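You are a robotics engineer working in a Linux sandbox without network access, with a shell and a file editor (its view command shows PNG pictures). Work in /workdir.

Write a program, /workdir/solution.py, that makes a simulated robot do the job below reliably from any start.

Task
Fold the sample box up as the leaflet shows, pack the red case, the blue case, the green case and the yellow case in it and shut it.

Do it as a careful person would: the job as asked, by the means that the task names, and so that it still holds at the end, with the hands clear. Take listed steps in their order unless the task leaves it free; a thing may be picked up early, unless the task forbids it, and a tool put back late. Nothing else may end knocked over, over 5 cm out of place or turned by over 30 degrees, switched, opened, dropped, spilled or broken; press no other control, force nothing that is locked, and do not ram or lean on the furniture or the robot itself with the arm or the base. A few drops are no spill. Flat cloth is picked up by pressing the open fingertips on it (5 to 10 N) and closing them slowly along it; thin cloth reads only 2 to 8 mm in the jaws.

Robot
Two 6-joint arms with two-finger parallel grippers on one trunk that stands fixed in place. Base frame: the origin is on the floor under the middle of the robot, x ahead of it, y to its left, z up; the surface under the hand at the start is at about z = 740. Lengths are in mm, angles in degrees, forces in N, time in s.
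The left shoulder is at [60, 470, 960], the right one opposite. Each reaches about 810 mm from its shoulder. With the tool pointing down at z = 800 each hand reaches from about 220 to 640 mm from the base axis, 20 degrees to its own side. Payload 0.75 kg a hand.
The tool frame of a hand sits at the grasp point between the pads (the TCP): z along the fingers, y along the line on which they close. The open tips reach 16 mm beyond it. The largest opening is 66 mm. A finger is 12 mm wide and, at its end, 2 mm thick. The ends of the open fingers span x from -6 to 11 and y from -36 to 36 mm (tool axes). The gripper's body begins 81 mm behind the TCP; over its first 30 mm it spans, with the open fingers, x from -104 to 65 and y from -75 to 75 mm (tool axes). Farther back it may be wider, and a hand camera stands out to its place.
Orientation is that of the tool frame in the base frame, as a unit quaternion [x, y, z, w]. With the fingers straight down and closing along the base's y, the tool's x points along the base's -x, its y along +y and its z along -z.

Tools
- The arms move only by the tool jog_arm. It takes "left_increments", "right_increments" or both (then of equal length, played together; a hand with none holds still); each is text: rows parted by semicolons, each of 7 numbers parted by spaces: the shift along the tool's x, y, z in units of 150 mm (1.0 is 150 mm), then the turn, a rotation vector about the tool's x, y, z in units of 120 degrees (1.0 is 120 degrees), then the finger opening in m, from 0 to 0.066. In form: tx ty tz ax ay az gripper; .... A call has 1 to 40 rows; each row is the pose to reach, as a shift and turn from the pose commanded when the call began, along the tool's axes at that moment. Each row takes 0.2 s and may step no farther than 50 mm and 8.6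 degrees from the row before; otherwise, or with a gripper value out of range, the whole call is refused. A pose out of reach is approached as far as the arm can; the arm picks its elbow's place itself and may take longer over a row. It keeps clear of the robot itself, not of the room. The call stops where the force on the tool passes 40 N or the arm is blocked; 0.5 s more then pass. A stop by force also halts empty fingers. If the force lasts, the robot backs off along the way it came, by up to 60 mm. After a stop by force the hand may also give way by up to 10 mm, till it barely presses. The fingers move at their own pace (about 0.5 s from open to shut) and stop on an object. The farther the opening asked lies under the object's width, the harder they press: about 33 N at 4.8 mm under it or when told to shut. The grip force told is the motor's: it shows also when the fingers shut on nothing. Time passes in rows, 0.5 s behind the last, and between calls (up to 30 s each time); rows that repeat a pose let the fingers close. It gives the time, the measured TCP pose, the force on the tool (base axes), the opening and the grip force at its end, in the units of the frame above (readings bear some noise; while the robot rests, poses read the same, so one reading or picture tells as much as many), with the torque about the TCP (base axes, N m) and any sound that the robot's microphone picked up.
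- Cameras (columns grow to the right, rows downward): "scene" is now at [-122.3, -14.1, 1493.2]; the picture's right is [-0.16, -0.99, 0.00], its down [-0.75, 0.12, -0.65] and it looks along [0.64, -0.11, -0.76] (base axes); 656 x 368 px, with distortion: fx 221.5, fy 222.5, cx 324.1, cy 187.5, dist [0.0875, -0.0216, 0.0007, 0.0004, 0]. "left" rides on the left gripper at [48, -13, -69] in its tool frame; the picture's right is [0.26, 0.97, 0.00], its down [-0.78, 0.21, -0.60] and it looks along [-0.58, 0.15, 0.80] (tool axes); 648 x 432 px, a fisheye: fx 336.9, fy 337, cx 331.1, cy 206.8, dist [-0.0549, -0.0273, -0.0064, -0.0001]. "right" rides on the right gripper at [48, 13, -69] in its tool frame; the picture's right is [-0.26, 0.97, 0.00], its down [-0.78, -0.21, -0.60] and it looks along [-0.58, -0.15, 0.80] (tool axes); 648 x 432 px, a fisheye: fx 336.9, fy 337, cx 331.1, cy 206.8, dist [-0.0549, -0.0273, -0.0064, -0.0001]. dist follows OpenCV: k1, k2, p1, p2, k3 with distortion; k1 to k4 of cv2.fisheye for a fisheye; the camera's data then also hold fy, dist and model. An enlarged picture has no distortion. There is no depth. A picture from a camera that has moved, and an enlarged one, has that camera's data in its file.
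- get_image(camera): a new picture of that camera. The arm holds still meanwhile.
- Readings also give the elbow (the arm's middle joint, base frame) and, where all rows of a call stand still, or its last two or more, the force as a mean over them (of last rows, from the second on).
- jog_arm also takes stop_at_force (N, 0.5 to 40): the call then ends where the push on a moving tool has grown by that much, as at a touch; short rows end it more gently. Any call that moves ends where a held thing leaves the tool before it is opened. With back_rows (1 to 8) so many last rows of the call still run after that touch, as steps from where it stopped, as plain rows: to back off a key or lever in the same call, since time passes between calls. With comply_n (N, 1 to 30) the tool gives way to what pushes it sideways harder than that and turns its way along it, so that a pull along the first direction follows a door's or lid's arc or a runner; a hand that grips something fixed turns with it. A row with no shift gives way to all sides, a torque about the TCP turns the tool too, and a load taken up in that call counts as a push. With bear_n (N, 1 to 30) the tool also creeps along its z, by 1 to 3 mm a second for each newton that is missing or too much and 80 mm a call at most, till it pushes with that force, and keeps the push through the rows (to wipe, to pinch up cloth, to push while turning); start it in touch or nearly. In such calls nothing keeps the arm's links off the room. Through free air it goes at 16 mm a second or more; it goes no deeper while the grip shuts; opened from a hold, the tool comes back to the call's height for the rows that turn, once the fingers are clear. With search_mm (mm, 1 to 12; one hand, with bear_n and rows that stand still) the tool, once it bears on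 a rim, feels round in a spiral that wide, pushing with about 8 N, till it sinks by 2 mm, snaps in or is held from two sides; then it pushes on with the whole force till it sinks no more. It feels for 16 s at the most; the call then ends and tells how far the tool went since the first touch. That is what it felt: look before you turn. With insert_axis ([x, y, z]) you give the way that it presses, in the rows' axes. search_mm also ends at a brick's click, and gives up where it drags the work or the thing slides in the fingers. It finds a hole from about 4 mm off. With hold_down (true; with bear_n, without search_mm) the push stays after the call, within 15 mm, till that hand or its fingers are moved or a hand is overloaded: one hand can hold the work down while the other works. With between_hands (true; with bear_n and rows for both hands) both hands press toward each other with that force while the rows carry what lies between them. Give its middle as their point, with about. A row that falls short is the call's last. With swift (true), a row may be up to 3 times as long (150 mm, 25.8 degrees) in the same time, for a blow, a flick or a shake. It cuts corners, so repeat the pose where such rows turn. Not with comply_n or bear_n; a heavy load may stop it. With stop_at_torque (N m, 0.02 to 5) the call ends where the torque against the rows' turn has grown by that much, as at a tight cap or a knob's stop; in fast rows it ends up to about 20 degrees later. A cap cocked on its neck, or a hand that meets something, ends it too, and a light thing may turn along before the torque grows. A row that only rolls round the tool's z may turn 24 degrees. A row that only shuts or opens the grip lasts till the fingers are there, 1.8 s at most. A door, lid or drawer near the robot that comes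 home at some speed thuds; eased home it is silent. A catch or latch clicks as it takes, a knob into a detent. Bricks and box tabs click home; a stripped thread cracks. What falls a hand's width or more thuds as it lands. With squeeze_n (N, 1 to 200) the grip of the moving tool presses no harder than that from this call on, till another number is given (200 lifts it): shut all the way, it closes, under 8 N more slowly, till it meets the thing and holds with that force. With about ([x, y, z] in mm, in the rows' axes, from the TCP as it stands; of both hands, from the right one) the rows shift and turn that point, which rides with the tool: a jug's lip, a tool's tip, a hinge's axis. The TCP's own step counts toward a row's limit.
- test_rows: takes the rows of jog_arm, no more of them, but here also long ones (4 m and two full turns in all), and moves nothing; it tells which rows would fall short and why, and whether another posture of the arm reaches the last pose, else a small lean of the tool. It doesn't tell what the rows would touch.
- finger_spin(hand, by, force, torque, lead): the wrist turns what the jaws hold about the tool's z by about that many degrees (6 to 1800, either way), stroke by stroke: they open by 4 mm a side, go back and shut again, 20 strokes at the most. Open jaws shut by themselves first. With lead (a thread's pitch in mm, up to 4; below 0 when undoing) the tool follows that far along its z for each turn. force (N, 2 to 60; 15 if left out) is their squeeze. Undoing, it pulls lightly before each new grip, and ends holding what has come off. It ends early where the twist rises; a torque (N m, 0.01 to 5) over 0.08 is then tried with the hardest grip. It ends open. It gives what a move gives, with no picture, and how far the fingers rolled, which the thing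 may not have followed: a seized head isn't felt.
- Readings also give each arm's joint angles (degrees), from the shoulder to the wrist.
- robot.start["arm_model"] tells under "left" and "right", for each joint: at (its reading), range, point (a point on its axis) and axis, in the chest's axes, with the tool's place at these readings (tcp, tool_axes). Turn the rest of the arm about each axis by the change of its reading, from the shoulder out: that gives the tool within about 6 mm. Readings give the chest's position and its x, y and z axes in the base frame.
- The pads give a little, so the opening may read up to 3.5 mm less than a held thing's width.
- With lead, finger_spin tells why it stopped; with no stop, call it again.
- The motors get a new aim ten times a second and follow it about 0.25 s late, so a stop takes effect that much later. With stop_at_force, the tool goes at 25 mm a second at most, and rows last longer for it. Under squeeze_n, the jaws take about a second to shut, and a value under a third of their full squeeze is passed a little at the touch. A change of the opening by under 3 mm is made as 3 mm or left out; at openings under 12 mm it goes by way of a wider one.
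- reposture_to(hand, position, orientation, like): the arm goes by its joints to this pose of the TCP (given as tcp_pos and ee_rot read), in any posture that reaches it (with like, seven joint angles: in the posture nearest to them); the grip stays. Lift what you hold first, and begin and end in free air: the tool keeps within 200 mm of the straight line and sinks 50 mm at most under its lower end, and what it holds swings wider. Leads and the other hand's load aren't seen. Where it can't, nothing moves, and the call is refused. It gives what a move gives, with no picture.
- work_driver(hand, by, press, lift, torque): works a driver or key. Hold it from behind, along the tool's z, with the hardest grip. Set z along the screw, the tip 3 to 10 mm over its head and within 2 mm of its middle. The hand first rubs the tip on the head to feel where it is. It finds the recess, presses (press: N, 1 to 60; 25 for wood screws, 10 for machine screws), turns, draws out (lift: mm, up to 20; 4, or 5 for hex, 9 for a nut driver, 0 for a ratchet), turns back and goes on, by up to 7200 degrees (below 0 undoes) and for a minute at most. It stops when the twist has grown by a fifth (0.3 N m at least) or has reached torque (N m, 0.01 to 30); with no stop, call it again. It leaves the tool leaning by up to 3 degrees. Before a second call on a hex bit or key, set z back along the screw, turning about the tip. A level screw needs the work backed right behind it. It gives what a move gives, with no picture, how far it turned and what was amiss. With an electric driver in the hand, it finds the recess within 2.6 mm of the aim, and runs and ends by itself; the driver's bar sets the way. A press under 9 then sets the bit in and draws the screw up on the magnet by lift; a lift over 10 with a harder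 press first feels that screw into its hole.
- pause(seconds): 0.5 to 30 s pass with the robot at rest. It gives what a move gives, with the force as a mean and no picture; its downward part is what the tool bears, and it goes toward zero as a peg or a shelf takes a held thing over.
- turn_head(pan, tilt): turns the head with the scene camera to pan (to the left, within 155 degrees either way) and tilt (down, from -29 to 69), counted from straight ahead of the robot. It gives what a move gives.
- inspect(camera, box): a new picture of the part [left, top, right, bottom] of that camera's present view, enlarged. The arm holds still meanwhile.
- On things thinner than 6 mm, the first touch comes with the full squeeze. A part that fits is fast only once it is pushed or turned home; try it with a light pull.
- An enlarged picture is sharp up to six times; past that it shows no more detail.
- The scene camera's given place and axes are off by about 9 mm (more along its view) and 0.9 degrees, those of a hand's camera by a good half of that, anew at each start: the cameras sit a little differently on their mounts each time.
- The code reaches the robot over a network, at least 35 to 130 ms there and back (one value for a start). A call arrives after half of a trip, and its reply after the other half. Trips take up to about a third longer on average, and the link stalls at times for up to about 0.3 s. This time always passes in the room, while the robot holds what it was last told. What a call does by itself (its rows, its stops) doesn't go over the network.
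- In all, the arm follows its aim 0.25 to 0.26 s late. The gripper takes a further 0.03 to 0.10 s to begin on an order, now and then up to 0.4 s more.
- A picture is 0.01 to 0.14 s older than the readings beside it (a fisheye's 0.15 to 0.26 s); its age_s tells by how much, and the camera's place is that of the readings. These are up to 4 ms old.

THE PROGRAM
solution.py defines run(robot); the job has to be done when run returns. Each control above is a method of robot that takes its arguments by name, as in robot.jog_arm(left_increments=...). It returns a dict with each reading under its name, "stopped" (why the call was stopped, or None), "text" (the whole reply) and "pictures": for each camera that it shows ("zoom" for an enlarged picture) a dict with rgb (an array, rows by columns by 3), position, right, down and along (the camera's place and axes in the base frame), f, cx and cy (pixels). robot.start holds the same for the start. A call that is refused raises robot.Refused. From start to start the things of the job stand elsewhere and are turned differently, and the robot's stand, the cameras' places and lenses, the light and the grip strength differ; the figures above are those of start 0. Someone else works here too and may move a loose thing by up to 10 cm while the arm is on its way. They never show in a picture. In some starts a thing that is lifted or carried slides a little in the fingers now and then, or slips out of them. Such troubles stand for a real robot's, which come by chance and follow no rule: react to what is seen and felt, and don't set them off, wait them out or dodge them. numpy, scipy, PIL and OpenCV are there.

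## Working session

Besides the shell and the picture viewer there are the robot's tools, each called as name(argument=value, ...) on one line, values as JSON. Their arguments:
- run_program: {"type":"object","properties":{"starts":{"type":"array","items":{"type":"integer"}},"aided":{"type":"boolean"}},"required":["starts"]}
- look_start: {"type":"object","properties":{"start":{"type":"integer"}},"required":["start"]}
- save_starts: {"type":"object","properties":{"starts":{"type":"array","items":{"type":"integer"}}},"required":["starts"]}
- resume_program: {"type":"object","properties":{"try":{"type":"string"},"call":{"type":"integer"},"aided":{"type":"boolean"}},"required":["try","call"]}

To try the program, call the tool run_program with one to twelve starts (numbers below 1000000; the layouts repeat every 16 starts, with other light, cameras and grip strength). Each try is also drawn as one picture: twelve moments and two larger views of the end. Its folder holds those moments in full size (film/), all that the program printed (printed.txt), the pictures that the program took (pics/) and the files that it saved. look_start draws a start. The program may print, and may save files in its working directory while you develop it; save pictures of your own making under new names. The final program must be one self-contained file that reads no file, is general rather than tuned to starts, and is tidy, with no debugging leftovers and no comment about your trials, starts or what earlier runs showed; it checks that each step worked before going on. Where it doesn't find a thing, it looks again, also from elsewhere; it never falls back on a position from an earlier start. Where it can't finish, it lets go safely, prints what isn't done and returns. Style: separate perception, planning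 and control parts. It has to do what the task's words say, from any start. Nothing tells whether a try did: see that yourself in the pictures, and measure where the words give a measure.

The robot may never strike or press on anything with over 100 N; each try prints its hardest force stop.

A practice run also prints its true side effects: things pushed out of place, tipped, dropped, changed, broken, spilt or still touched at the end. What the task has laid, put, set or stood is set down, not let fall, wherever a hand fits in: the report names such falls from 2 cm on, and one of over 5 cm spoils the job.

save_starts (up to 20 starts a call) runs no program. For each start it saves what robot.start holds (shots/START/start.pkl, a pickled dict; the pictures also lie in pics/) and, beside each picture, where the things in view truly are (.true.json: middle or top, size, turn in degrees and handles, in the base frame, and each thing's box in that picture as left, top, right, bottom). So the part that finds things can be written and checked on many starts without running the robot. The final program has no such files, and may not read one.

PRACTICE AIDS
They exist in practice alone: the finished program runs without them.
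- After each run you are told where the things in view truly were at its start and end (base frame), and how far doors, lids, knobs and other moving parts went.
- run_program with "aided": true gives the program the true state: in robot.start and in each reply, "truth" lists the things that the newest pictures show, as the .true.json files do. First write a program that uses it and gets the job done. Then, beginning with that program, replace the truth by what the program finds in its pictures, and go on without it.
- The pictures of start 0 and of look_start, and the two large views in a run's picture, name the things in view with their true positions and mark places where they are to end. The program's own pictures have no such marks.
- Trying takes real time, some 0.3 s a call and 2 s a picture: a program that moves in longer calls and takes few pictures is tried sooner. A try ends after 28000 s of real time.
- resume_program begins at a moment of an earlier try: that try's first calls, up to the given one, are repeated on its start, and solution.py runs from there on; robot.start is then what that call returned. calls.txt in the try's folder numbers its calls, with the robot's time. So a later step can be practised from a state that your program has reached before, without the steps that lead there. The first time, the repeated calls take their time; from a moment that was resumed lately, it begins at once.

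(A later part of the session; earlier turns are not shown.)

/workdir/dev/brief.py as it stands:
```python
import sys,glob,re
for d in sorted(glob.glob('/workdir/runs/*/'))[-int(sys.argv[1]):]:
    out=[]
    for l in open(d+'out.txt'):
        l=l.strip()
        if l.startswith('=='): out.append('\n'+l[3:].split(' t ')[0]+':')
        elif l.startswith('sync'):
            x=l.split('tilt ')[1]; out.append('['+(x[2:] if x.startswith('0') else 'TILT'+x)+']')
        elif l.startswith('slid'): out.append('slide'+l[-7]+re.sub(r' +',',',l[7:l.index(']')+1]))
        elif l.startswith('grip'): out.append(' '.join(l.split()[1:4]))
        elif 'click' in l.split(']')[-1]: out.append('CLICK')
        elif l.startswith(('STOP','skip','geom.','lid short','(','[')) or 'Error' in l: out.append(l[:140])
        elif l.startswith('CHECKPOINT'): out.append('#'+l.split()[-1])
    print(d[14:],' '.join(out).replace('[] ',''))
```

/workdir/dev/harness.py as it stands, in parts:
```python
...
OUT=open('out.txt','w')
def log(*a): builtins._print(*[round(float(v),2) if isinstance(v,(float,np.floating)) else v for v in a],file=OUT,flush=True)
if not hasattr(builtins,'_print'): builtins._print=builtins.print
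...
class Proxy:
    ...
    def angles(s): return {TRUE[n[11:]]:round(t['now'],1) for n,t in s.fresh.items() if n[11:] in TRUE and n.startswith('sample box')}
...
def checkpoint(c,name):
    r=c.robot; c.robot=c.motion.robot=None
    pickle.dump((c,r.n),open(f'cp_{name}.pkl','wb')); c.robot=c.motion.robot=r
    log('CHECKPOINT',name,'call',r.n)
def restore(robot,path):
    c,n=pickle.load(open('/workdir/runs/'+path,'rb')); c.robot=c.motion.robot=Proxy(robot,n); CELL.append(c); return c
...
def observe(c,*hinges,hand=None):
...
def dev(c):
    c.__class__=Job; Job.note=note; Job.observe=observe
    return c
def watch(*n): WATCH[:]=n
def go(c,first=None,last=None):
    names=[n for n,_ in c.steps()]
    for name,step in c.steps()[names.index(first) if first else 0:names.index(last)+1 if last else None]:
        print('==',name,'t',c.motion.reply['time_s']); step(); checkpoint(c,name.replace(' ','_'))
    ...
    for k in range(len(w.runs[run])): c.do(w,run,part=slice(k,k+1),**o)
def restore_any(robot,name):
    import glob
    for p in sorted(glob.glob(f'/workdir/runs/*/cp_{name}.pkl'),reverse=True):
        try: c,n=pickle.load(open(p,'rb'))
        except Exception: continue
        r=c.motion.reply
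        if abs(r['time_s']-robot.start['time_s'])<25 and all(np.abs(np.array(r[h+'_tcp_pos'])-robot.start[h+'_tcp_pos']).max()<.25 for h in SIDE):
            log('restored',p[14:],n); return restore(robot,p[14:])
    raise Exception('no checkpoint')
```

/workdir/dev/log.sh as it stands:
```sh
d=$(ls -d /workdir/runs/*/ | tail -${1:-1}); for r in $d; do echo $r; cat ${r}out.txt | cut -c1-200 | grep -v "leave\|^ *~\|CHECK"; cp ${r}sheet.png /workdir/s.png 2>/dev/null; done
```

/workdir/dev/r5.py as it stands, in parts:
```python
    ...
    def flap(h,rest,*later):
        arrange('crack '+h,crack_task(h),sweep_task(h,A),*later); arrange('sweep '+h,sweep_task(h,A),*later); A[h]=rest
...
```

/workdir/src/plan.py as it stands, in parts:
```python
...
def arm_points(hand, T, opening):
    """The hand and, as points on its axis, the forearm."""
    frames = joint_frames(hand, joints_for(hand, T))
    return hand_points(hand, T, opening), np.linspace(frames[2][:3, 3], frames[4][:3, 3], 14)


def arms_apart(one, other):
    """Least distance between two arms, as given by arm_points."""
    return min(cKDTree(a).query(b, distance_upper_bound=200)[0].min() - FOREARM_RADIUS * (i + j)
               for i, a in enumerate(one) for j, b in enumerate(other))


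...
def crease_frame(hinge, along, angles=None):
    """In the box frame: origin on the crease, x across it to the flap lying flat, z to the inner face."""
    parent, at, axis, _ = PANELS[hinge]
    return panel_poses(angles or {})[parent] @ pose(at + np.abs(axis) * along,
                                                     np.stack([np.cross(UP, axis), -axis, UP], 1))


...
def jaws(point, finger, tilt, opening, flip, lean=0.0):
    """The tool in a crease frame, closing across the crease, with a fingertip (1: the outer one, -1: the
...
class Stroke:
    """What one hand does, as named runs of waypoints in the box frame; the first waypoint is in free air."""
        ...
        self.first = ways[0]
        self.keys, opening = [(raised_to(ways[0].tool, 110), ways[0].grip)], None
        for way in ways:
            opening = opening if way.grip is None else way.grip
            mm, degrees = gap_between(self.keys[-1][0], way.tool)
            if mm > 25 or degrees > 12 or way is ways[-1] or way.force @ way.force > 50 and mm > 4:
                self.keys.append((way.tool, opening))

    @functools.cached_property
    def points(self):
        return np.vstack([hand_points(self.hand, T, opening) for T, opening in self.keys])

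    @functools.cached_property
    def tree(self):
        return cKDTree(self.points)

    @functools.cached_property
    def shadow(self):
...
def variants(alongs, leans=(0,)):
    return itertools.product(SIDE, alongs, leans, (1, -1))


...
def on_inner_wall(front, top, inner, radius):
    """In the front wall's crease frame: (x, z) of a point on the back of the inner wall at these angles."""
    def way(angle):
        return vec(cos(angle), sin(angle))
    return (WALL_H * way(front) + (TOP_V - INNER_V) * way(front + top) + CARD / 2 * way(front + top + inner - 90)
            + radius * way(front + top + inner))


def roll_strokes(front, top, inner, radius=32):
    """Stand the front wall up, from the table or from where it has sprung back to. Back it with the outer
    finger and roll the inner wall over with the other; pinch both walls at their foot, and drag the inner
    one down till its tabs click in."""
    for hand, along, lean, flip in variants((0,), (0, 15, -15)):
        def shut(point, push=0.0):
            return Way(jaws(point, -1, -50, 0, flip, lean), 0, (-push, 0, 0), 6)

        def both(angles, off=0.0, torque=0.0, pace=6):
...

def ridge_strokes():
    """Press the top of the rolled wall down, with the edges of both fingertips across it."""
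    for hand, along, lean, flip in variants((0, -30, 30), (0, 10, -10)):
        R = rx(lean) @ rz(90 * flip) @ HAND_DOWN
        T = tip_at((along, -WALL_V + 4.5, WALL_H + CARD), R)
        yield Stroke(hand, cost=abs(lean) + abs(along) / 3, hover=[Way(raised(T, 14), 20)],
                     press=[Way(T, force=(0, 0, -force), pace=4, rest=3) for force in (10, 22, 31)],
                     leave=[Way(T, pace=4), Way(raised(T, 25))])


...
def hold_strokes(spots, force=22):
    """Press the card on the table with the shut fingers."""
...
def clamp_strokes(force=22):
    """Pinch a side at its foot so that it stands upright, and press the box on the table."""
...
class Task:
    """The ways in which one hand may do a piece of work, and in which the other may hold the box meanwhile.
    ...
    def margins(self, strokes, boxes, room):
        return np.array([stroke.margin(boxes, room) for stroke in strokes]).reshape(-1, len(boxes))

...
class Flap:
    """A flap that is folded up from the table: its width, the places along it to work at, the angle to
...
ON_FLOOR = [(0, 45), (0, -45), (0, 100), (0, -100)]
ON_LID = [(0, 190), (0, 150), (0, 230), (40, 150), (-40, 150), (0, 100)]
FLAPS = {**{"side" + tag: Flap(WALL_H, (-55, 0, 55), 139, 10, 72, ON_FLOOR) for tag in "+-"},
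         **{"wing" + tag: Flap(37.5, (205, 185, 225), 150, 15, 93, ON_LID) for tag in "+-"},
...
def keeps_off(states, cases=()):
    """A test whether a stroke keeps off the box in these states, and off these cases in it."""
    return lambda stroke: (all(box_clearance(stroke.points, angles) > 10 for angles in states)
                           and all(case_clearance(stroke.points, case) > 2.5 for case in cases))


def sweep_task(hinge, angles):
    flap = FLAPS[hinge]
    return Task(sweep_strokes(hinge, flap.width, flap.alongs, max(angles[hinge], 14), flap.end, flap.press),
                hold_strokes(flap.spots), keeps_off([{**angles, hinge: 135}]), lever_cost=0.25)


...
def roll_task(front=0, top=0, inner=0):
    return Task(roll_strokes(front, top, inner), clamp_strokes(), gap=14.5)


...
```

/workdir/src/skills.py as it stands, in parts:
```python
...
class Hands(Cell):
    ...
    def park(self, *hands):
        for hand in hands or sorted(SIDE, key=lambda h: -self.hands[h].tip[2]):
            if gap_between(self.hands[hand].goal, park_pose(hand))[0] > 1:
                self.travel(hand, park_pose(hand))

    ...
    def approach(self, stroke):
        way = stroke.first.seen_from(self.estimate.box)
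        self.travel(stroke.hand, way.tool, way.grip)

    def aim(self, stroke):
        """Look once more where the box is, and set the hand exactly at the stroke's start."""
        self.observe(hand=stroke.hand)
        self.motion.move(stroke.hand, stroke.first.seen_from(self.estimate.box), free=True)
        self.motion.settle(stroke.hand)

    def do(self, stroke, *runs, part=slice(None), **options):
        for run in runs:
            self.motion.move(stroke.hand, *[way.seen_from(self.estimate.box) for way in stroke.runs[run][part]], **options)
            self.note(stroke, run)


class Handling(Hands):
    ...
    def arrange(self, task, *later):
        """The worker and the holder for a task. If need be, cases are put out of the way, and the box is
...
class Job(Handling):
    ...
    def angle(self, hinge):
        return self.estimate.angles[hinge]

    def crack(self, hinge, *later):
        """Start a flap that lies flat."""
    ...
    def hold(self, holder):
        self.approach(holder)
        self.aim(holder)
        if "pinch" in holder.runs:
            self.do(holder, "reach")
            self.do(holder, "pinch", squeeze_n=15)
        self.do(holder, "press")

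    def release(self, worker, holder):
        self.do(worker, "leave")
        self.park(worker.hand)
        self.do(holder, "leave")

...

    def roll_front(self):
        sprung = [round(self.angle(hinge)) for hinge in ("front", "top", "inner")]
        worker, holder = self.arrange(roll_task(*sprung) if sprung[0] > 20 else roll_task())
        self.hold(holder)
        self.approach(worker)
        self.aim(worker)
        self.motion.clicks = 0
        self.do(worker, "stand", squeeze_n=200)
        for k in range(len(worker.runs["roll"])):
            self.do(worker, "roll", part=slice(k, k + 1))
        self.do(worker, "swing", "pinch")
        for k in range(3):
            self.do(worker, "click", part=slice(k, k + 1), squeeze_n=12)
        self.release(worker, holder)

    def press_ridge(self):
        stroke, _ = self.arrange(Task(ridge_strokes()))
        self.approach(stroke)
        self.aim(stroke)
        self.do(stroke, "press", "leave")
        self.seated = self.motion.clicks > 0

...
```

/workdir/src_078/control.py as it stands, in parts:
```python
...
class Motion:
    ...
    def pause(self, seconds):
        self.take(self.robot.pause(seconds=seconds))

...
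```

resume_program(try="076_start2", call=309, aided=true)

```text
start 2: the program ran to its end; ended at 712 s after 88 calls; force stops 0; side effects: none; picture: runs/080_start2/film.png
truly, at the start (base frame, mm): sample box middle [483.0, -17.0, 741.0], turned 19.0 degrees; red case middle [450.0, -264.0, 749.0], turned 104.0 degrees; sample box inside top [483.0, -15.0, 743.0], turned 19.0 degrees; blue case middle [598.0, -248.0, 749.0], turned -10.0 degrees; green case middle [405.0, 351.0, 749.0], turned 118.0 degrees; yellow case middle [551.0, 347.0, 749.0], turned -27.0 degrees; sample box left side middle [375.0, -54.0, 741.0], turned to 0.0 degrees (shut 90.0, open 0.0); sample box left front ear middle [409.0, -150.0, 741.0], turned to -0.0 degrees (shut 90.0, open 0.0); sample box left lid wing middle [321.0, 134.0, 741.0], turned to 0.0 degrees (shut 90.0, open 0.0); sample box left back ear middle [343.0, 39.0, 741.0], turned to 0.0 degrees (shut 90.0, open 0.0); sample box front wall middle [516.0, -111.0, 741.0], turned to -0.0 degrees (shut 90.0, open 0.0); sample box wall top middle [524.0, -135.0, 741.0], turned to -0.0 degrees (shut 90.0, open 0.0); sample box lid middle [420.0, 166.0, 741.0], turned to 0.0 degrees (shut 90.0, open 0.0); sample box inner wall middle [533.0, -159.0, 741.0], turned to 0.0 degrees (shut 90.0, open 0.0); sample box lid flap middle [390.0, 250.0, 741.0], turned to 0.0 degrees (shut 90.0, open 0.0); sample box back wall middle [451.0, 77.0, 741.0], turned to -0.0 degrees (shut 90.0, open 0.0)
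truly, at the end (base frame, mm): sample box middle [377.0, -19.0, 741.0], turned 7.0 degrees; red case middle [372.0, -461.0, 749.0], turned 91.0 degrees; sample box inside top [377.0, -17.0, 743.0], turned 7.0 degrees; blue case middle [598.0, -248.0, 749.0], turned -10.0 degrees; green case middle [405.0, 351.0, 749.0], turned 118.0 degrees; yellow case middle [551.0, 347.0, 749.0], turned -27.0 degrees; sample box lid flap middle [341.0, 261.0, 742.0], turned to 0.4 degrees (shut 90.0, open 0.0); sample box lid middle [352.0, 173.0, 742.0], turned to -0.1 degrees (shut 90.0, open 0.0); sample box left lid wing middle [249.0, 162.0, 742.0], turned to 0.4 degrees (shut 90.0, open 0.0); sample box inner wall middle [392.0, -137.0, 802.0], turned to 2.6 degrees (shut 90.0, open 0.0); sample box right lid wing middle [455.0, 189.0, 742.0], turned to 0.7 degrees (shut 90.0, open 0.0); sample box wall top middle [391.0, -126.0, 778.0], turned to 14.5 degrees (shut 90.0, open 0.0); sample box left front ear middle [318.0, -104.0, 770.0], turned to 82.4 degrees (shut 90.0, open 0.0); sample box front wall middle [389.0, -110.0, 759.0], turned to 48.7 degrees (shut 90.0, open 0.0); sample box back wall middle [364.0, 79.0, 742.0], turned to 0.1 degrees (shut 90.0, open 0.0); sample box right front ear middle [453.0, -87.0, 768.0], turned to 81.3 degrees (shut 90.0, open 0.0)
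truly, parts that move: sample box left side turns from 90 (shut) to 0 (open) degrees: 0 at the start, 0 to 138.3 on the way, 77.2 at the end; sample box left front ear turns from 90 (shut) to 0 (open) degrees: -0 at the start, -8 to 140.6 on the way, 82.4 at the end; sample box left lid wing turns from 90 (shut) to 0 (open) degrees: 0 at the start, 0 to 0.4 on the way, 0.4 at the end; sample box left back ear turns from 90 (shut) to 0 (open) degrees: 0 at the start, -8 to 158.7 on the way, 92.9 at the end; sample box front wall turns from 90 (shut) to 0 (open) degrees: -0 at the start, -0.2 to 90.6 on the way, 48.7 at the end; sample box wall top turns from 90 (shut) to 0 (open) degrees: -0 at the start, -0 to 31.8 on the way, 14.5 at the end; sample box lid turns from 90 (shut) to 0 (open) degrees: 0 at the start, -0.2 to 0.3 on the way, -0.1 at the end; sample box inner wall turns from 90 (shut) to 0 (open) degrees: 0 at the start, -0.3 to 15 on the way, 2.6 at the end
```

```bash
cd /workdir; dev/log.sh 2; grep CHECK runs/08*/out.txt runs/079*/out.txt
```

```text
/workdir/runs/079_start0/
restored 076_start0/cp_front_ear-.pkl 335
   r press tip [23.5 -2.   0. ] off [ 3.2 -2.   0. ] F [ 2.4 -1.  30.8] w 55.1 6.2  
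   r tilt tip [17.1 -1.7 17.4] off [ 3.4 -1.7  1.6] F [ 6.2 -8.  28.2] w 51.9 6.2  
sync [346. -13.  12.] tilt 0 top:8 inner:5
   grip red right 40.0 [ 2.4 -0.1  2.5]
   put 40.0 [-2.5  0.7 -1.4] [0.  0.1 4.7]
sync [346. -13.  12.] tilt 0 
   l reach tip [8.9 0.7 5. ] off [-1.   0.7 -1.3] F [ 0.7 -1.3  0.8] w 35.7 0.1  [-0.0, 7.8, None, [344.0, -10.0]]
   l pinch tip [-0.1  0.3  6.1] off [0.  0.3 0.7] F [ 0.6 -0.6  0. ] w 2.0 32.8  [0.0, 7.8, None, [343.0, -10.0]]
   l press tip [-0.5  0.3  5.9] off [-0.5  0.3  3.1] F [-0.1  2.4 21.5] w 2.0 17.6  [0.1, 7.8, None, [343.0, -10.0]]
   r stand tip [10.3  0.1 69.4] off [ 0.4  0.1 -1.7] F [ 2.5 -2.2  1.2] w 26.1 0.1  [75.8, 19.4, 13.7, [342.0, -10.0]]
   r roll tip [-7.1  0.1 66.3] off [ 0.8  0.1 -2.1] F [ 3.2 -0.8  0.9] w 29.0 0.0  [90.0, 17.9, 12.6, [342.0, -10.0]]
   r roll tip [-13.    0.3  59.4] off [-1.2  0.3  0.6] F [ 3.9 -2.7  5.7] w 41.2 1.5  [90.6, 26.1, 18.4, [342.0, -10.0]]
   r roll tip [-16.7   0.3  48.8] off [-1.5  0.3  1.5] F [ 3.8 -3.3  7.2] w 52.5 3.5  [90.6, 32.1, 26.3, [342.0, -10.0]]
   r roll tip [-18.5   0.3  36.9] off [-1.   0.3 -1.4] F [ 1.1 -1.9  4.9] w 56.0 1.2  [90.6, 44.1, 34.2, [342.0, -10.0]]
   r roll tip [-17.4   0.3  35.4] off [1.1 0.3 1.2] F [ 3.  -1.7  3.4] w 49.0 0.3  [90.7, 55.2, 34.8, [342.0, -10.0]]
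   r roll tip [-17.9   0.1  26.3] off [-0.1  0.1 -1.6] F [ 3.1 -2.1  4.2] w 38.6 2.2  [90.3, 67.3, 52.0, [342.0, -10.0]]
   ( stopped in row 5 (right hand): the held thing left the tool; the commanded pose is now the measured one )
   r roll tip [-14.6   0.4  21.8] off [-0.2  0.4  0.8] F [ 4.3 -1.9  6.4] w 31.0 2.3  [89.6, 70.7, 67.1, [342.0, -10.0]]
   ( stopped in row 3 (right hand): the held thing left the tool; the commanded pose is now the measured one )
   r roll tip [-11.1   1.3  14.8] off [0.1 1.3 1.1] F [ 3.6 -1.9  6.1] w 24.4 2.6  [89.0, 71.6, 83.4, [342.0, -10.0]]
   r swing tip [-3.9  0.8 13.3] off [-1.7  0.8 -1. ] F [-3.6  5.7 -0.4] w 8.4 21.5  [90.4, 65.1, 114.8, [342.0, -10.0]]
   r pinch tip [-4.4  0.6 14.6] off [-0.2  0.6 -1.4] F [-4.2  4.2 -0.8] w 8.4 20.7  [90.4, 62.1, 117.5, [342.0, -10.0]]
   r click tip [-3.9  0.4 13.2] off [ 0.3  0.4 -2.8] F [-3.9  5.5  0.5] w 8.4 21.0  [90.4, 62.0, 117.6, [342.0, -10.0]]
   r click tip [-3.8  0.5 13.2] off [ 0.4  0.5 -0.8] F [-1.6  2.2 15.7] w 8.4 19.7  [90.4, 62.0, 117.6, [342.0, -10.0]]
   r click tip [-3.8  0.6 13.1] off [0.4 0.6 3.1] F [ 1.2  1.3 25.4] w 8.4 20.6  [90.4, 63.0, 116.7, [342.0, -10.0]]
sync [344. -12.  12.] tilt 0 front:52 top:41 inner:69 side+:82 be+:85 side-:81
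/workdir/runs/080_start2/
restored 076_start2/cp_front_ear-.pkl 309
   r press tip [23.  -0.6 -0.3] off [ 2.8 -0.6 -0.3] F [ 0.  -0.5 28.6] w 55.8 8.0  
   r tilt tip [16.7 -1.3 16.4] off [ 3.1 -1.3  0.6] F [ 5.  -5.4 26.2] w 52.0 7.4  
sync [381. -19.   8.] tilt 0 top:11
   grip red right 40.0 [-1.5 -0.8 -0.9]
   put 40.0 [-3.3  0.8 -0.7] [ 0.6 -0.6  1.2]
sync [381. -19.   8.] tilt 0 
   l reach tip [11.1  1.3  3.9] off [ 1.1  1.3 -2.4] F [ 0.  -0.5  2.5] w 36.0 0.0  [0.0, 10.8, None, [380.0, -22.0]]
   l pinch tip [-1.2 -1.   7.2] off [-1.2 -1.   1.7] F [-0.1 -0.1  0.2] w 2.0 32.9  [0.0, 10.8, None, [379.0, -23.0]]
   l press tip [-0.6 -1.1  7. ] off [-0.5 -1.1  4.2] F [ 2.9 -3.6 17.4] w 2.2 17.6  [0.0, 10.8, None, [379.0, -23.0]]
   r stand tip [ 9.1  0.4 70.4] off [-0.8  0.4 -0.6] F [ 2.1 -1.2  1.1] w 26.0 0.0  [74.9, 26.1, 8.1, [378.0, -21.0]]
   r roll tip [-8.4 -0.6 67.2] off [-0.5 -0.6 -1.3] F [ 2.  -1.4  0.5] w 29.0 0.0  [88.9, 24.7, 7.5, [378.0, -21.0]]
   r roll tip [-14.3  -0.8  60.6] off [-2.5 -0.8  1.8] F [ 6.7 -4.   7.1] w 41.2 0.3  [90.6, 30.9, 10.4, [378.0, -21.0]]
   r roll tip [-15.9   1.1  51.5] off [-0.7  1.1  4.2] F [ 5.9 -4.7 11.3] w 52.8 9.9  [86.9, 14.6, 2.6, [378.0, -20.0]]
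   r roll tip [-13.7  -2.6  30.8] off [ 3.7 -2.6 -7.6] F [ 3.7 -2.2  0.2] w 55.0 0.9  [61.3, 14.3, 2.5, [378.0, -20.0]]
   r roll tip [-14.7  -3.6  27.4] off [ 3.9 -3.6 -6.9] F [ 2.  -0.1 -4.1] w 48.8 0.9  [58.8, 14.3, 2.5, [378.0, -19.0]]
   r roll tip [-14.1  -4.9  21.5] off [ 3.6 -4.9 -6.4] F [ 3.3 -2.6 -2. ] w 40.8 1.3  [65.5, 14.3, 2.5, [378.0, -19.0]]
   r roll tip [-13.1  -5.4  16. ] off [ 1.3 -5.4 -5. ] F [ 3.9 -3.1  1. ] w 32.5 1.0  [75.4, 14.3, 2.5, [378.0, -19.0]]
   r roll tip [-9.7 -3.  11.9] off [ 1.5 -3.  -1.8] F [ 3.4 -1.3  1.2] w 25.0 0.9  [79.2, 14.3, 2.5, [378.0, -19.0]]
   r swing tip [-0.1 -0.3 15.1] off [ 2.2 -0.3  0.8] F [-0.6  2.7 -2.7] w 6.5 0.5  [82.1, 14.2, 2.4, [378.0, -20.0]]
   r pinch tip [-2.8 -0.1 15. ] off [ 1.4 -0.1 -1. ] F [-3.8  4.6 -4.7] w 2.0 32.1  [87.9, 10.6, 0.6, [378.0, -20.0]]
   r click tip [-2.3 -0.2 14.5] off [ 1.9 -0.2 -1.5] F [-2.1  4.1  5.7] w 2.5 14.9  [87.3, 10.7, 0.6, [378.0, -20.0]]
   r click tip [-2.4 -0.1 14.5] off [ 1.8 -0.1  0.5] F [ 0.5  2.2 18.3] w 2.5 13.5  [87.6, 10.7, 0.6, [378.0, -20.0]]
   r click tip [-2.2 -0.3  9. ] off [ 2.  -0.3 -1. ] F [ 0.7  1.9 19.6] w 2.5 11.8  [87.5, 11.6, 0.6, [378.0, -20.0]]
sync [378. -15.   7.] tilt 0 front:49 top:14 inner:3 side+:82 be+:86
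runs/080_start2/out.txt:CHECKPOINT cracked call 322
runs/080_start2/out.txt:CHECKPOINT end call 397
runs/079_start0/out.txt:CHECKPOINT cracked call 352
runs/079_start0/out.txt:CHECKPOINT end call 432
```

```bash
cd /workdir; python3 - <<'E'
s=open('src/plan.py').read()
a=s.index('def roll_strokes'); b=s.index('def ridge_strokes')
new='''def roll_strokes(front, top, inner):
    """Stand the front wall up, from the table or from where it has sprung back to. Then either crease its top,
    by a push close to it; or roll the inner wall over with the inner finger while the outer one backs the
    front wall, pinch both walls at their foot, and drag the inner one down till its tabs click in."""
    for hand, along, lean, flip in variants((0,), (0, 15, -15)):
        def shut(point, push=0.0):
            return Way(jaws(point, -1, -50, 0, flip, lean), 0, (-push, 0, 0), 6)

        def behind(angles, radius, force=0.0, least=0.0, off=0.0, pace=4, rest=0):
            wall, total = angles[0], sum(angles)
            slope = max(np.interp(total, (100, 135, 180, 202, 225, 243), (50, 35, 18, 10, 5, 0)), min(97 - wall, 50) * (wall < 85))
            point = on_inner_wall(*angles, radius) + off * vec(sin(total), -cos(total))
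            opening = np.clip((CARD / 2 + off - point @ (sin(wall), -cos(wall))) / sin(wall + slope), least, 64)
            push = np.minimum(ry(-total) @ (0, 0, force), (-min(force, 2), 0, 0))
            return Way(jaws(point, -1, -slope, opening, flip, lean), opening, push, pace, rest)

        def astride(x, z, slope, opening, squeeze=0.0, **how):
            return Way(jaws((x, z), -1, slope, opening, flip, lean), opening - squeeze, **how)
        least = 36 * (top + inner < 100)
        if front < 20:
            end = on_inner_wall(0, 1, 14, INNER_H)
            hover = shut((end[0] + 8, 11))
            stand = [shut((end[0] + 8, 1.5))] + [
                shut(on_inner_wall(*angles, INNER_H) - grip * vec(sin(26), cos(26)), 1.5) for angles, grip in
                (((0, 1, 14), end[1] - 1), ((6, 5, 22), 13), ((14, 10, 28), 15), ((30, 10, 30), 16))]
            stand += [behind((a, 16, 16), r, 3, w, pace=6) for a, r, w in ((45, 28, 12), (60, 25, 24), (75, 22, 36), (90, 20, 36))]
        else:
            hover = behind((front, top, inner), 26, 0, least, 13)
            stand = [behind((a, top, inner), 26, 3, least, pace=6) for a in np.linspace(front, 90, 5)]
        bend = max(inner, 8) + 8
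        yield Stroke(hand, crease_frame("front", along), cost=abs(lean), hover=[hover], stand=stand,
                     crease=[behind((90, a, bend), r, force, 36, pace=3, rest=1) for a, r, force in
                             ((30, 20, 9), (45, 19, 9), (60, 16, 10), (74, 13, 12), (88, 11, 14), (98, 11, 18)) if a > top],
                     back=[behind((a, t, bend - 8), r, 0, 36, off, 8) for a, t, r, off in ((90, 70, 13, 0), (70, 57, 20, 3), (50, 57, 26, 13))],
                     roll=[behind((90, t, i), r, force, pace=3) for t, i, r, force in
                           ((78, 10, 27, 5), (92, 14, 28, 7), (97, 28, 30, 10), (97, 42, 32, 7), (97, 56, 35, 6)) if t + i > top + inner + 8],
                     swing=[astride(x, 12 + 0.12 * (x + 23.5), slope, 3.5 - x, squeeze, pace=1.5)
                            for x, slope, squeeze in ((-23.5, 4, 0), (-18, 7, 6), (-13, 7, 6), (-8, 4, 6))],
                     pinch=[astride(-8.5, 16, 0, 8.6, 8.6, pace=2, rest=2)],
                     click=[astride(-8.5, z, 0, 8.6, 8.6, force=(0, 0, -force), pace=1, rest=2)
                            for z, force in ((16, 10), (14, 20), (10, 26))],
                     leave=[astride(-8.5, 12, 0, 8.6, 8.6, rest=1), astride(-17, 12, 0, 26, rest=2), astride(-17, 62, 0, 26, pace=12)])


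'''
s=s[:a]+new+s[b:]
s=s.replace('''    return Task(roll_strokes(front, top, inner), clamp_strokes(), gap=14.5)''','''    standing = {hinge: 90 for hinge in HINGES if "side" in hinge or "ear" in hinge}
    return Task(roll_strokes(front, top, inner), hold_strokes([(0, 30), (0, 45), (0, 15)], 27), keeps_off([standing]))''')
s=s.replace('Flap(WALL_H, (-55, 0, 55), 139, 10, 72, ON_FLOOR)','Flap(WALL_H, (-55, 0, 55), 155, 12, 84, ON_FLOOR)')
s=s.replace('keeps_off([{**angles, hinge: 135}])','keeps_off([{**angles, hinge: flap.end - 5}])')
open('src/plan.py','w').write(s)
s=open('src/skills.py').read()
a=s.index('    def roll_front'); b=s.index('    def press_ridge')
s=s[:a]+'''    def stand_front(self):
        sprung = [round(self.angle(hinge)) for hinge in ("front", "top", "inner")]
        worker, holder = self.arrange(roll_task(*sprung) if sprung[0] > 20 else roll_task())
        self.hold(holder)
        self.approach(worker)
        self.aim(worker)
        self.do(worker, "stand", squeeze_n=200)
        return worker, holder

    def crease_top(self):
        worker, holder = self.stand_front()
        for k in range(len(worker.runs["crease"])):
            self.do(worker, "crease", part=slice(k, k + 1))
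        self.motion.pause(3)
        self.do(worker, "back")
        self.park(worker.hand)
        self.do(holder, "leave")

    def roll_front(self):
        worker, holder = self.stand_front()
        self.motion.clicks = 0
        for k in range(len(worker.runs["roll"])):
            self.do(worker, "roll", part=slice(k, k + 1))
        for k in range(4):
            self.do(worker, "swing", part=slice(k, k + 1))
        self.do(worker, "pinch")
        for k in range(3):
            self.do(worker, "click", part=slice(k, k + 1), squeeze_n=12)
        self.release(worker, holder)

'''+s[b:]
open('src/skills.py','w').write(s)
E
grep -h "CHECKPOINT survey" runs/076_*/out.txt runs/072*/out.txt
cat > solution.py <<'E'
import sys; sys.path.insert(0,'/workdir/dev')
from harness import *
@guarded
def run(robot):
    c=dev(restore_any(robot,'survey'))
    go(c,None,'front ear-')
    while c.angle('top')+c.angle('inner')<8:
        c.crack('top',roll_task()); c.park(); c.observe('top','inner')
    checkpoint(c,'cracked')
    watch('front','top','inner')
    c.crease_top(); c.park(); c.observe('front','top','inner'); checkpoint(c,'creased')
    c.roll_front(); c.park(); c.observe('front','top','inner')
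E
```

```text
CHECKPOINT survey call 29
CHECKPOINT survey call 29
CHECKPOINT survey call 29
CHECKPOINT survey call 29
CHECKPOINT survey call 29
```

resume_program(try="076_start2", call=29, aided=true)

```text
start 2: the program ran to its end; ended at 53 s after 0 calls; force stops 0; side effects: none; picture: runs/081_start2/film.png
truly, at the start (base frame, mm): sample box middle [483.0, -17.0, 741.0], turned 19.0 degrees; red case middle [450.0, -264.0, 749.0], turned 104.0 degrees; sample box inside top [483.0, -15.0, 743.0], turned 19.0 degrees; blue case middle [598.0, -248.0, 749.0], turned -10.0 degrees; green case middle [405.0, 351.0, 749.0], turned 118.0 degrees; yellow case middle [551.0, 347.0, 749.0], turned -27.0 degrees; sample box left side middle [375.0, -54.0, 741.0], turned to 0.0 degrees (shut 90.0, open 0.0); sample box left front ear middle [409.0, -150.0, 741.0], turned to -0.0 degrees (shut 90.0, open 0.0); sample box left lid wing middle [321.0, 134.0, 741.0], turned to 0.0 degrees (shut 90.0, open 0.0); sample box left back ear middle [343.0, 39.0, 741.0], turned to 0.0 degrees (shut 90.0, open 0.0); sample box front wall middle [516.0, -111.0, 741.0], turned to -0.0 degrees (shut 90.0, open 0.0); sample box wall top middle [524.0, -135.0, 741.0], turned to -0.0 degrees (shut 90.0, open 0.0); sample box lid middle [420.0, 166.0, 741.0], turned to 0.0 degrees (shut 90.0, open 0.0); sample box inner wall middle [533.0, -159.0, 741.0], turned to 0.0 degrees (shut 90.0, open 0.0); sample box lid flap middle [390.0, 250.0, 741.0], turned to 0.0 degrees (shut 90.0, open 0.0); sample box back wall middle [451.0, 77.0, 741.0], turned to -0.0 degrees (shut 90.0, open 0.0)
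truly, at the end (base frame, mm): sample box middle [483.0, -17.0, 741.0], turned 19.0 degrees; red case middle [450.0, -264.0, 749.0], turned 104.0 degrees; sample box inside top [483.0, -15.0, 743.0], turned 19.0 degrees; blue case middle [598.0, -248.0, 749.0], turned -10.0 degrees; green case middle [405.0, 351.0, 749.0], turned 118.0 degrees; yellow case middle [551.0, 347.0, 749.0], turned -27.0 degrees; sample box lid flap middle [390.0, 250.0, 741.0], turned to 0.0 degrees (shut 90.0, open 0.0); sample box lid middle [420.0, 166.0, 741.0], turned to 0.0 degrees (shut 90.0, open 0.0); sample box left lid wing middle [321.0, 134.0, 741.0], turned to 0.0 degrees (shut 90.0, open 0.0); sample box left front ear middle [409.0, -150.0, 741.0], turned to -0.0 degrees (shut 90.0, open 0.0); sample box right lid wing middle [517.0, 203.0, 741.0], turned to 0.0 degrees (shut 90.0, open 0.0); sample box inner wall middle [533.0, -159.0, 741.0], turned to 0.0 degrees (shut 90.0, open 0.0); sample box wall top middle [524.0, -135.0, 741.0], turned to -0.0 degrees (shut 90.0, open 0.0)
truly, parts that move: sample box left side turns from 90 (shut) to 0 (open) degrees: 0 at the start, 0 to 0 on the way, 0 at the end; sample box left front ear turns from 90 (shut) to 0 (open) degrees: -0 at the start, -0 to -0 on the way, -0 at the end; sample box left lid wing turns from 90 (shut) to 0 (open) degrees: 0 at the start, 0 to 0 on the way, 0 at the end; sample box left back ear turns from 90 (shut) to 0 (open) degrees: 0 at the start, 0 to 0 on the way, 0 at the end; sample box front wall turns from 90 (shut) to 0 (open) degrees: -0 at the start, -0 to -0 on the way, -0 at the end; sample box wall top turns from 90 (shut) to 0 (open) degrees: -0 at the start, -0 to -0 on the way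, -0 at the end; sample box lid turns from 90 (shut) to 0 (open) degrees: 0 at the start, 0 to 0 on the way, 0 at the end; sample box inner wall turns from 90 (shut) to 0 (open) degrees: 0 at the start, 0 to 0 on the way, 0 at the end
```

```bash
cd /workdir; python3 dev/brief.py 1; sed -n '/CHECKPOINT cracked/,$p' runs/081*/out.txt | cut -c1-200
```

```text
081_start2/ 
```

```bash
cd /workdir; cat runs/081*/out.txt | tail -5; ls runs/076_start2; python3 - <<'E'
import sys,pickle; sys.path.insert(0,'/workdir/src')
from skills import *
c,n=pickle.load(open('/workdir/runs/076_start2/cp_survey.pkl','rb')); r=c.motion.reply; print(n,r['time_s'],r['left_tcp_pos'],r['right_tcp_pos'])
E
sed -n 24,32p runs/076_start2/calls.txt | cut -c1-150
```

```text
          ~~~~~~~~~~~^^^^^^^^^^^^^^^^
  File "/workdir/dev/harness.py", line 125, in restore_any
    raise Exception('no checkpoint')
Exception: no checkpoint

calls.txt
cp_back_ear+.pkl
cp_back_ear-.pkl
cp_end.pkl
cp_front_ear+.pkl
cp_front_ear-.pkl
cp_side+.pkl
cp_side-.pkl
cp_survey.pkl
data.pkl
film
film.png
out.txt
pics
printed.txt
solution.py
29 52.8 [296.3, 425.6, 988.4] [296.0, -431.7, 990.6]
24 46.5 s jog_arm
25 46.6 s get_image
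26 49.4 s jog_arm
27 49.5 s get_image
28 52.8 s jog_arm
29 53.0 s inspect
30 63.3 s jog_arm
31 63.4 s inspect
32 63.5 s get_image
```

```bash
cd /workdir; python3 - <<'E'
s=open('dev/harness.py').read()
a=s.index('def restore_any')
s=s[:a]+'''def restore_any(robot,name):
    import glob
    best=[]
    start=os.getcwd(); 
    for k,p in enumerate(sorted(glob.glob(f'/workdir/runs/*/cp_{name}.pkl'),reverse=True)[:14]):
        try: c,n=pickle.load(open(p,'rb'))
        except Exception: continue
        r=c.motion.reply
        best.append((0.01*k+abs(r['time_s']-robot.start['time_s'])+sum(np.abs(np.array(r[h+'_tcp_pos'])-robot.start[h+'_tcp_pos']).sum() for h in SIDE),p[14:]))
    best.sort(); log('restored',best[:2]); return restore(robot,best[0][1])
'''
open('dev/harness.py','w').write(s)
E
```

```text
(no output)
```

resume_program(try="076_start2", call=29, aided=true)

```text
start 2: the program ran to its end; ended at 541 s after 253 calls; force stops 0; side effects: none; picture: runs/082_start2/film.png
truly, at the start (base frame, mm): sample box middle [483.0, -17.0, 741.0], turned 19.0 degrees; red case middle [450.0, -264.0, 749.0], turned 104.0 degrees; sample box inside top [483.0, -15.0, 743.0], turned 19.0 degrees; blue case middle [598.0, -248.0, 749.0], turned -10.0 degrees; green case middle [405.0, 351.0, 749.0], turned 118.0 degrees; yellow case middle [551.0, 347.0, 749.0], turned -27.0 degrees; sample box left side middle [375.0, -54.0, 741.0], turned to 0.0 degrees (shut 90.0, open 0.0); sample box left front ear middle [409.0, -150.0, 741.0], turned to -0.0 degrees (shut 90.0, open 0.0); sample box left lid wing middle [321.0, 134.0, 741.0], turned to 0.0 degrees (shut 90.0, open 0.0); sample box left back ear middle [343.0, 39.0, 741.0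], turned to 0.0 degrees (shut 90.0, open 0.0); sample box front wall middle [516.0, -111.0, 741.0], turned to -0.0 degrees (shut 90.0, open 0.0); sample box wall top middle [524.0, -135.0, 741.0], turned to -0.0 degrees (shut 90.0, open 0.0); sample box lid middle [420.0, 166.0, 741.0], turned to 0.0 degrees (shut 90.0, open 0.0); sample box inner wall middle [533.0, -159.0, 741.0], turned to 0.0 degrees (shut 90.0, open 0.0); sample box lid flap middle [390.0, 250.0, 741.0], turned to 0.0 degrees (shut 90.0, open 0.0); sample box back wall middle [451.0, 77.0, 741.0], turned to -0.0 degrees (shut 90.0, open 0.0)
truly, at the end (base frame, mm): sample box middle [383.0, -7.0, 742.0], turned 3.0 degrees; red case middle [450.0, -264.0, 749.0], turned 104.0 degrees; sample box inside top [383.0, -6.0, 743.0], turned 3.0 degrees; blue case middle [598.0, -248.0, 749.0], turned -10.0 degrees; green case middle [405.0, 351.0, 749.0], turned 118.0 degrees; yellow case middle [551.0, 347.0, 749.0], turned -27.0 degrees; sample box lid flap middle [366.0, 275.0, 742.0], turned to 0.5 degrees (shut 90.0, open 0.0); sample box left lid wing middle [268.0, 182.0, 742.0], turned to 0.5 degrees (shut 90.0, open 0.0); sample box lid middle [372.0, 186.0, 741.0], turned to 0.0 degrees (shut 90.0, open 0.0); sample box inner wall middle [392.0, -157.0, 746.0], turned to -1.4 degrees (shut 90.0, open 0.0); sample box right lid wing middle [476.0, 195.0, 742.0], turned to 0.4 degrees (shut 90.0, open 0.0); sample box wall top middle [391.0, -132.0, 742.0], turned to 9.5 degrees (shut 90.0, open 0.0); sample box left front ear middle [323.0, -87.0, 767.0], turned to 83.8 degrees (shut 90.0, open 0.0); sample box front wall middle [389.0, -106.0, 742.0], turned to -0.0 degrees (shut 90.0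, open 0.0); sample box back wall middle [377.0, 92.0, 741.0], turned to 0.0 degrees (shut 90.0, open 0.0); sample box left back ear middle [311.0, 62.0, 766.0], turned to 88.4 degrees (shut 90.0, open 0.0)
truly, parts that move: sample box left side turns from 90 (shut) to 0 (open) degrees: 0 at the start, 0 to 148.3 on the way, 84.7 at the end; sample box left front ear turns from 90 (shut) to 0 (open) degrees: -0 at the start, -35.2 to 143.2 on the way, 83.8 at the end; sample box left lid wing turns from 90 (shut) to 0 (open) degrees: 0 at the start, 0 to 0.5 on the way, 0.5 at the end; sample box left back ear turns from 90 (shut) to 0 (open) degrees: 0 at the start, -35.2 to 152.9 on the way, 88.4 at the end; sample box front wall turns from 90 (shut) to 0 (open) degrees: -0 at the start, -0.2 to 0.5 on the way, -0 at the end; sample box wall top turns from 90 (shut) to 0 (open) degrees: -0 at the start, -0 to 31.6 on the way, 9.5 at the end; sample box lid turns from 90 (shut) to 0 (open) degrees: 0 at the start, -0.1 to 0.1 on the way, 0 at the end; sample box inner wall turns from 90 (shut) to 0 (open) degrees: 0 at the start, -1.4 to 14.9 on the way, -1.4 at the end
```

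```bash
cd /workdir; head -1 runs/082*/out.txt; python3 dev/brief.py 1; sed -n '/CHECKPOINT cracked/,$p' runs/082*/out.txt | cut -c1-200
```

```text
restored [(np.float64(1.4099999999999346), '076_start2/cp_survey.pkl'), (np.float64(17.039999999999942), '072_start10/cp_survey.pkl')]
082_start2/ 
side+: slide2,[367.,-2.,18.8] [side+:18] [side+:84 fe+:-6 be+:-6] #100 
side-: [side-:21] [side-:87 fe-:-16 be-:-16] #143 
back ear+: [side+:80 be+:92] #165 
back ear-: [side-:81 be-:89] #189 
front ear+: slide2,[378.3,-4.9,-7.,] [fe+:81] #243 
front ear-: [side-:85 fe-:84] #266 [top:10] #282 geom.Failed: there is no place where the hands reach the box #282
CHECKPOINT cracked call 282
Traceback (most recent call last):
  File "/workdir/dev/harness.py", line 44, in run
    try: f(robot)
         ~^^^^^^^
  File "solution.py", line 11, in run
    c.crease_top(); c.park(); c.observe('front','top','inner'); checkpoint(c,'creased')
    ~~~~~~~~~~~~^^
  File "/workdir/src/skills.py", line 342, in crease_top
    worker, holder = self.stand_front()
                     ~~~~~~~~~~~~~~~~^^
  File "/workdir/src/skills.py", line 334, in stand_front
    worker, holder = self.arrange(roll_task(*sprung) if sprung[0] > 20 else roll_task())
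                     ~~~~~~~~~~~~^^^^^^^^^^^^^^^^^^^^^^^^^^^^^^^^^^^^^^^^^^^^^^^^^^^^^^^
  File "/workdir/src/skills.py", line 254, in arrange
    target = find_place(task, later, box, angles, room, self.first_yaw)
  File "/workdir/src/plan.py", line 510, in find_place
    raise Failed("there is no place where the hands reach the box")
geom.Failed: there is no place where the hands reach the box

CHECKPOINT end call 282
```

```bash
cd /workdir; python3 - <<'E'
import sys,pickle; sys.path.insert(0,'/workdir/src')
from skills import *
np.set_printoptions(precision=0,suppress=True,linewidth=150)
c,n=pickle.load(open('/workdir/runs/082_start2/cp_cracked.pkl','rb'))
task=roll_task(); box=c.estimate.box; room=c.room
W=task.margins(task.workers,box[None],room)[:,0]; H=task.margins(task.holders,box[None],room)[:,0]
print(W); print((H>4).sum(), sum(task.clear(h) for h in task.holders), len(H))
for w,mw in zip(task.workers,W):
    if mw<0: continue
    print('w',w.hand,w.cost)
    res=[]
    for h,mh in zip(task.holders,H):
        if mh<4 or h.hand==w.hand or not task.clear(h): continue
        held = arm_points(h.hand, box @ h.runs["press"][-1].tool, 0)
        res.append((round(min(arms_apart(held, arm_points(w.hand, box @ T, o)) for T,o in w.keys)),round(task.apart(w,h)),round(mh),h.cost))
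    print(sorted(res)[-4:])
E
```

```text
[-57. -57. -59. -58. -72. -72. -25.  41.  -4.  15. -39.  11.]
190 294 408
w right 0
[(6, 6, 61, 8.0), (7, 7, 51, 10.0), (9, 9, 51, 13.0), (13, 13, 49, 13.0)]
w right 15
[(7, 7, 54, 16.0), (7, 7, 55, 5.0), (10, 10, 51, 13.0), (13, 13, 49, 13.0)]
w right 15
[(6, 6, 59, 8.0), (7, 7, 53, 10.0), (11, 11, 51, 13.0), (14, 14, 49, 13.0)]
```

```bash
cd /workdir; python3 - <<'E'
s=open('src/plan.py').read()
a=s.index('    standing = {hinge: 90'); b=s.index('@functools.cache\ndef lid_task')
s=s[:a]+'    return Task(roll_strokes(front, top, inner), clamp_strokes(), gap=14.5)\n\n\n'+s[b:]
s=s.replace('Flap(WALL_H, (-55, 0, 55), 155, 12, 84, ON_FLOOR)','Flap(WALL_H, (-55, 0, 55), 141, 10, 72, ON_FLOOR)')
open('src/plan.py','w').write(s)
E
cat > solution.py <<'E'
import sys; sys.path.insert(0,'/workdir/dev')
from harness import *
@guarded
def run(robot):
    c=dev(restore_any(robot,'cracked'))
    watch('front','top','inner')
    c.crease_top(); c.park(); c.observe('front','top','inner'); checkpoint(c,'creased')
    c.roll_front(); c.park(); c.observe('front','top','inner')
E
sed -i 's/def log(\*a)/def log(*a)/' dev/harness.py
```

```text
(no output)
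```

resume_program(try="080_start2", call=322, aided=true)

```text
start 2: the program ran to its end; ended at 741 s after 97 calls; force stops 1, the hardest at 40 N; side effects: flat box front is still touched; flat box inner is still touched; flat box right side is still touched; picture: runs/083_start2/film.png
truly, at the start (base frame, mm): sample box middle [483.0, -17.0, 741.0], turned 19.0 degrees; red case middle [450.0, -264.0, 749.0], turned 104.0 degrees; sample box inside top [483.0, -15.0, 743.0], turned 19.0 degrees; blue case middle [598.0, -248.0, 749.0], turned -10.0 degrees; green case middle [405.0, 351.0, 749.0], turned 118.0 degrees; yellow case middle [551.0, 347.0, 749.0], turned -27.0 degrees; sample box left side middle [375.0, -54.0, 741.0], turned to 0.0 degrees (shut 90.0, open 0.0); sample box left front ear middle [409.0, -150.0, 741.0], turned to -0.0 degrees (shut 90.0, open 0.0); sample box left lid wing middle [321.0, 134.0, 741.0], turned to 0.0 degrees (shut 90.0, open 0.0); sample box left back ear middle [343.0, 39.0, 741.0], turned to 0.0 degrees (shut 90.0, open 0.0); sample box front wall middle [516.0, -111.0, 741.0], turned to -0.0 degrees (shut 90.0, open 0.0); sample box wall top middle [524.0, -135.0, 741.0], turned to -0.0 degrees (shut 90.0, open 0.0); sample box lid middle [420.0, 166.0, 741.0], turned to 0.0 degrees (shut 90.0, open 0.0); sample box inner wall middle [533.0, -159.0, 741.0], turned to 0.0 degrees (shut 90.0, open 0.0); sample box lid flap middle [390.0, 250.0, 741.0], turned to 0.0 degrees (shut 90.0, open 0.0); sample box back wall middle [451.0, 77.0, 741.0], turned to -0.0 degrees (shut 90.0, open 0.0)
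truly, at the end (base frame, mm): sample box middle [375.0, -19.0, 741.0], turned 7.0 degrees; red case middle [371.0, -461.0, 749.0], turned 91.0 degrees; sample box inside top [375.0, -17.0, 743.0], turned 7.0 degrees; blue case middle [598.0, -248.0, 749.0], turned -10.0 degrees; green case middle [405.0, 351.0, 749.0], turned 118.0 degrees; yellow case middle [551.0, 347.0, 749.0], turned -27.0 degrees; sample box wall top middle [384.0, -91.0, 787.0], turned to 89.0 degrees (shut 90.0, open 0.0); sample box inner wall middle [381.0, -66.0, 783.0], turned to 9.8 degrees (shut 90.0, open 0.0); sample box right side middle [466.0, -8.0, 764.0], turned to 91.7 degrees (shut 90.0, open 0.0); sample box front wall middle [384.0, -95.0, 764.0], turned to 90.6 degrees (shut 90.0, open 0.0); sample box right back ear middle [432.0, 64.0, 763.0], turned to 85.3 degrees (shut 90.0, open 0.0); sample box right front ear middle [446.0, -83.0, 763.0], turned to 91.9 degrees (shut 90.0, open 0.0); sample box left front ear middle [320.0, -94.0, 764.0], turned to 99.4 degrees (shut 90.0, open 0.0); sample box back wall middle [364.0, 80.0, 742.0], turned to 0.1 degrees (shut 90.0, open 0.0); sample box left side middle [285.0, -29.0, 764.0], turned to 90.1 degrees (shut 90.0, open 0.0); sample box left back ear middle [302.0, 45.0, 764.0], turned to 92.9 degrees (shut 90.0, open 0.0)
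truly, parts that move: sample box left side turns from 90 (shut) to 0 (open) degrees: 0 at the start, 0 to 90.3 on the way, 90.1 at the end; sample box left front ear turns from 90 (shut) to 0 (open) degrees: -0 at the start, -0 to 106.6 on the way, 99.4 at the end; sample box left lid wing turns from 90 (shut) to 0 (open) degrees: 0 at the start, 0 to 0.4 on the way, 0.4 at the end; sample box left back ear turns from 90 (shut) to 0 (open) degrees: 0 at the start, 0 to 93.1 on the way, 92.9 at the end; sample box front wall turns from 90 (shut) to 0 (open) degrees: -0 at the start, -0.2 to 91.5 on the way, 90.6 at the end; sample box wall top turns from 90 (shut) to 0 (open) degrees: -0 at the start, -0 to 93.7 on the way, 89 at the end; sample box lid turns from 90 (shut) to 0 (open) degrees: 0 at the start, -0.1 to 0 on the way, -0.1 at the end; sample box inner wall turns from 90 (shut) to 0 (open) degrees: 0 at the start, -0.3 to 15 on the way, 9.8 at the end
```

```bash
cd /workdir; dev/log.sh 1
```

```text
/workdir/runs/083_start2/
restored [(np.float64(1.1099999999997954), '080_start2/cp_cracked.pkl'), (np.float64(32.419999999999916), '079_start0/cp_cracked.pkl')]
   grip red right 40.0 [2.8 1.5 2.5]
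   put 40.0 [-4.6  1.1 -1.5] [ 0.3 -0.4  0.3]
sync [381. -19.   8.] tilt 0 
   l reach tip [10.4 -1.6  7.3] off [ 0.6 -1.6 -0. ] F [-2.1  1.7  1.1] w 36.0 0.1  [-0.0, 10.8, None, [380.0, -22.0]]
   l pinch tip [-0.3 -2.   7.9] off [-0.1 -2.   1.4] F [ 2.6 -2.1  0.2] w 2.0 33.0  [0.0, 10.8, None, [379.0, -23.0]]
   l press tip [-1.5 -1.7  7.3] off [-1.4 -1.7  3.4] F [-0.5 -2.8 19.5] w 2.2 17.4  [0.0, 10.8, None, [377.0, -23.0]]
   r stand tip [ 0.9 -0.3 60.8] off [-1.5 -0.3  3.3] F [1.9 0.2 0.4] w 35.5 0.1  [88.6, 24.2, 7.1, [377.0, -21.0]]
   r crease tip [-5.  -0.3 59.1] off [-3.  -0.3  3.5] F [ 4.3 -1.   3.9] w 35.8 0.2  [90.6, 30.7, 9.9, [377.0, -21.0]]
   r crease tip [-9.5 -0.4 55.3] off [-4.6 -0.4  3.7] F [ 2.5 -1.   7.3] w 36.0 1.0  [90.6, 41.3, 13.9, [377.0, -21.0]]
   r crease tip [-9.4 -0.7 49.3] off [-5.  -0.7  2.8] F [-1.5  3.4  6.8] w 36.2 1.9  [85.9, 61.1, 14.6, [377.0, -21.0]]
   r crease tip [-4.  -1.1 42.9] off [-1.6 -1.1  0.2] F [-1.7  3.4  7.4] w 36.5 2.4  [77.2, 83.8, 14.5, [377.0, -21.0]]
   r crease tip [-2.  -1.5 40.2] off [-1.9 -1.5  0.2] F [-2.   2.5 10. ] w 36.5 2.1  [74.6, 93.7, 13.6, [377.0, -21.0]]
   r crease tip [-1.8 -1.4 40.8] off [-2.2 -1.4  2.9] F [ 0.6  0.9 16.1] w 36.2 1.8  [74.7, 93.3, 14.7, [377.0, -21.0]]
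   r back tip [43.6 -1.  56.9] off [ 1.7 -1.   0.1] F [-0.2  0.3  1.1] w 38.8 0.1  [49.7, 53.3, 4.1, [377.0, -21.0]]
sync [378. -17.   7.] tilt 0 front:50 top:53 inner:4 side+:82 be+:87 side-:82
   l reach tip [11.  -0.7  6.5] off [ 1.1 -0.7 -0.9] F [-3.   2.1  0.4] w 36.2 0.0  [49.7, 53.3, 4.1, [377.0, -21.0]]
   l pinch tip [-2.2 -0.3  8.7] off [-2.1 -0.3  2.2] F [ 1.2 -1.3  0.1] w 2.0 32.9  [48.7, 53.2, 4.1, [374.0, -21.0]]
   l press tip [-1.7 -0.1  8. ] off [-1.5 -0.1  4.1] F [-3.1  2.7 22.8] w 2.0 17.0  [48.7, 53.2, 4.1, [374.0, -21.0]]
   r stand tip [-10.6  -1.4  54.9] off [ 0.3 -1.4 -0.4] F [ 4.2 -2.4  3.3] w 35.8 0.8  [83.7, 62.1, 4.7, [375.0, -21.0]]
   r roll tip [-18.2  -1.3  51.6] off [-2.1 -1.3  8.7] F [ 7.5 -8.2 17. ] w 35.5 0.0  [90.6, 65.0, 6.8, [375.0, -21.0]]
   r roll tip [-19.7  -1.4  49.1] off [-3.4 -1.4 14.4] F [10.2 -9.7 24.9] w 36.0 0.8  [91.5, 70.5, 7.4, [375.0, -21.0]]
   r roll tip [-19.5  -1.1  47.3] off [-4.2 -1.1 21.2] F [ 10.8 -11.3  27.7] w 35.0 6.3  [91.4, 72.5, 11.0, [375.0, -21.0]]
   r roll tip [-19.1  -0.9  46.4] off [-5.5 -0.9 26.4] F [ 14.5 -15.5  32.4] w 32.8 10.1  [91.4, 75.4, 11.5, [375.0, -21.0]]
Traceback (most recent call last):
  File "/workdir/dev/harness.py", line 44, in run
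    try: f(robot)
  File "solution.py", line 8, in run
    c.roll_front(); c.park(); c.observe('front','top','inner')
  File "/workdir/src/skills.py", line 354, in roll_front
    self.do(worker, "roll", part=slice(k, k + 1))
  File "/workdir/src/skills.py", line 160, in do
    self.motion.move(stroke.hand, *[way.seen_from(self.estimate.box) for way in stroke.runs[run][part]], **options)
  File "/workdir/src/control.py", line 198, in move
    self.run({name: list(ways)}, free, **options)
  File "/workdir/src/control.py", line 156, in run
    self.play(poses, grips, options, carrying)
  File "/workdir/src/control.py", line 189, in play
    raise Stopped(stopped)
control.Stopped: stopped in row 3 (right hand): the force on the tool passed its limit at 40 N (the readings are from after the stop); the commanded pose is now the measured one
```

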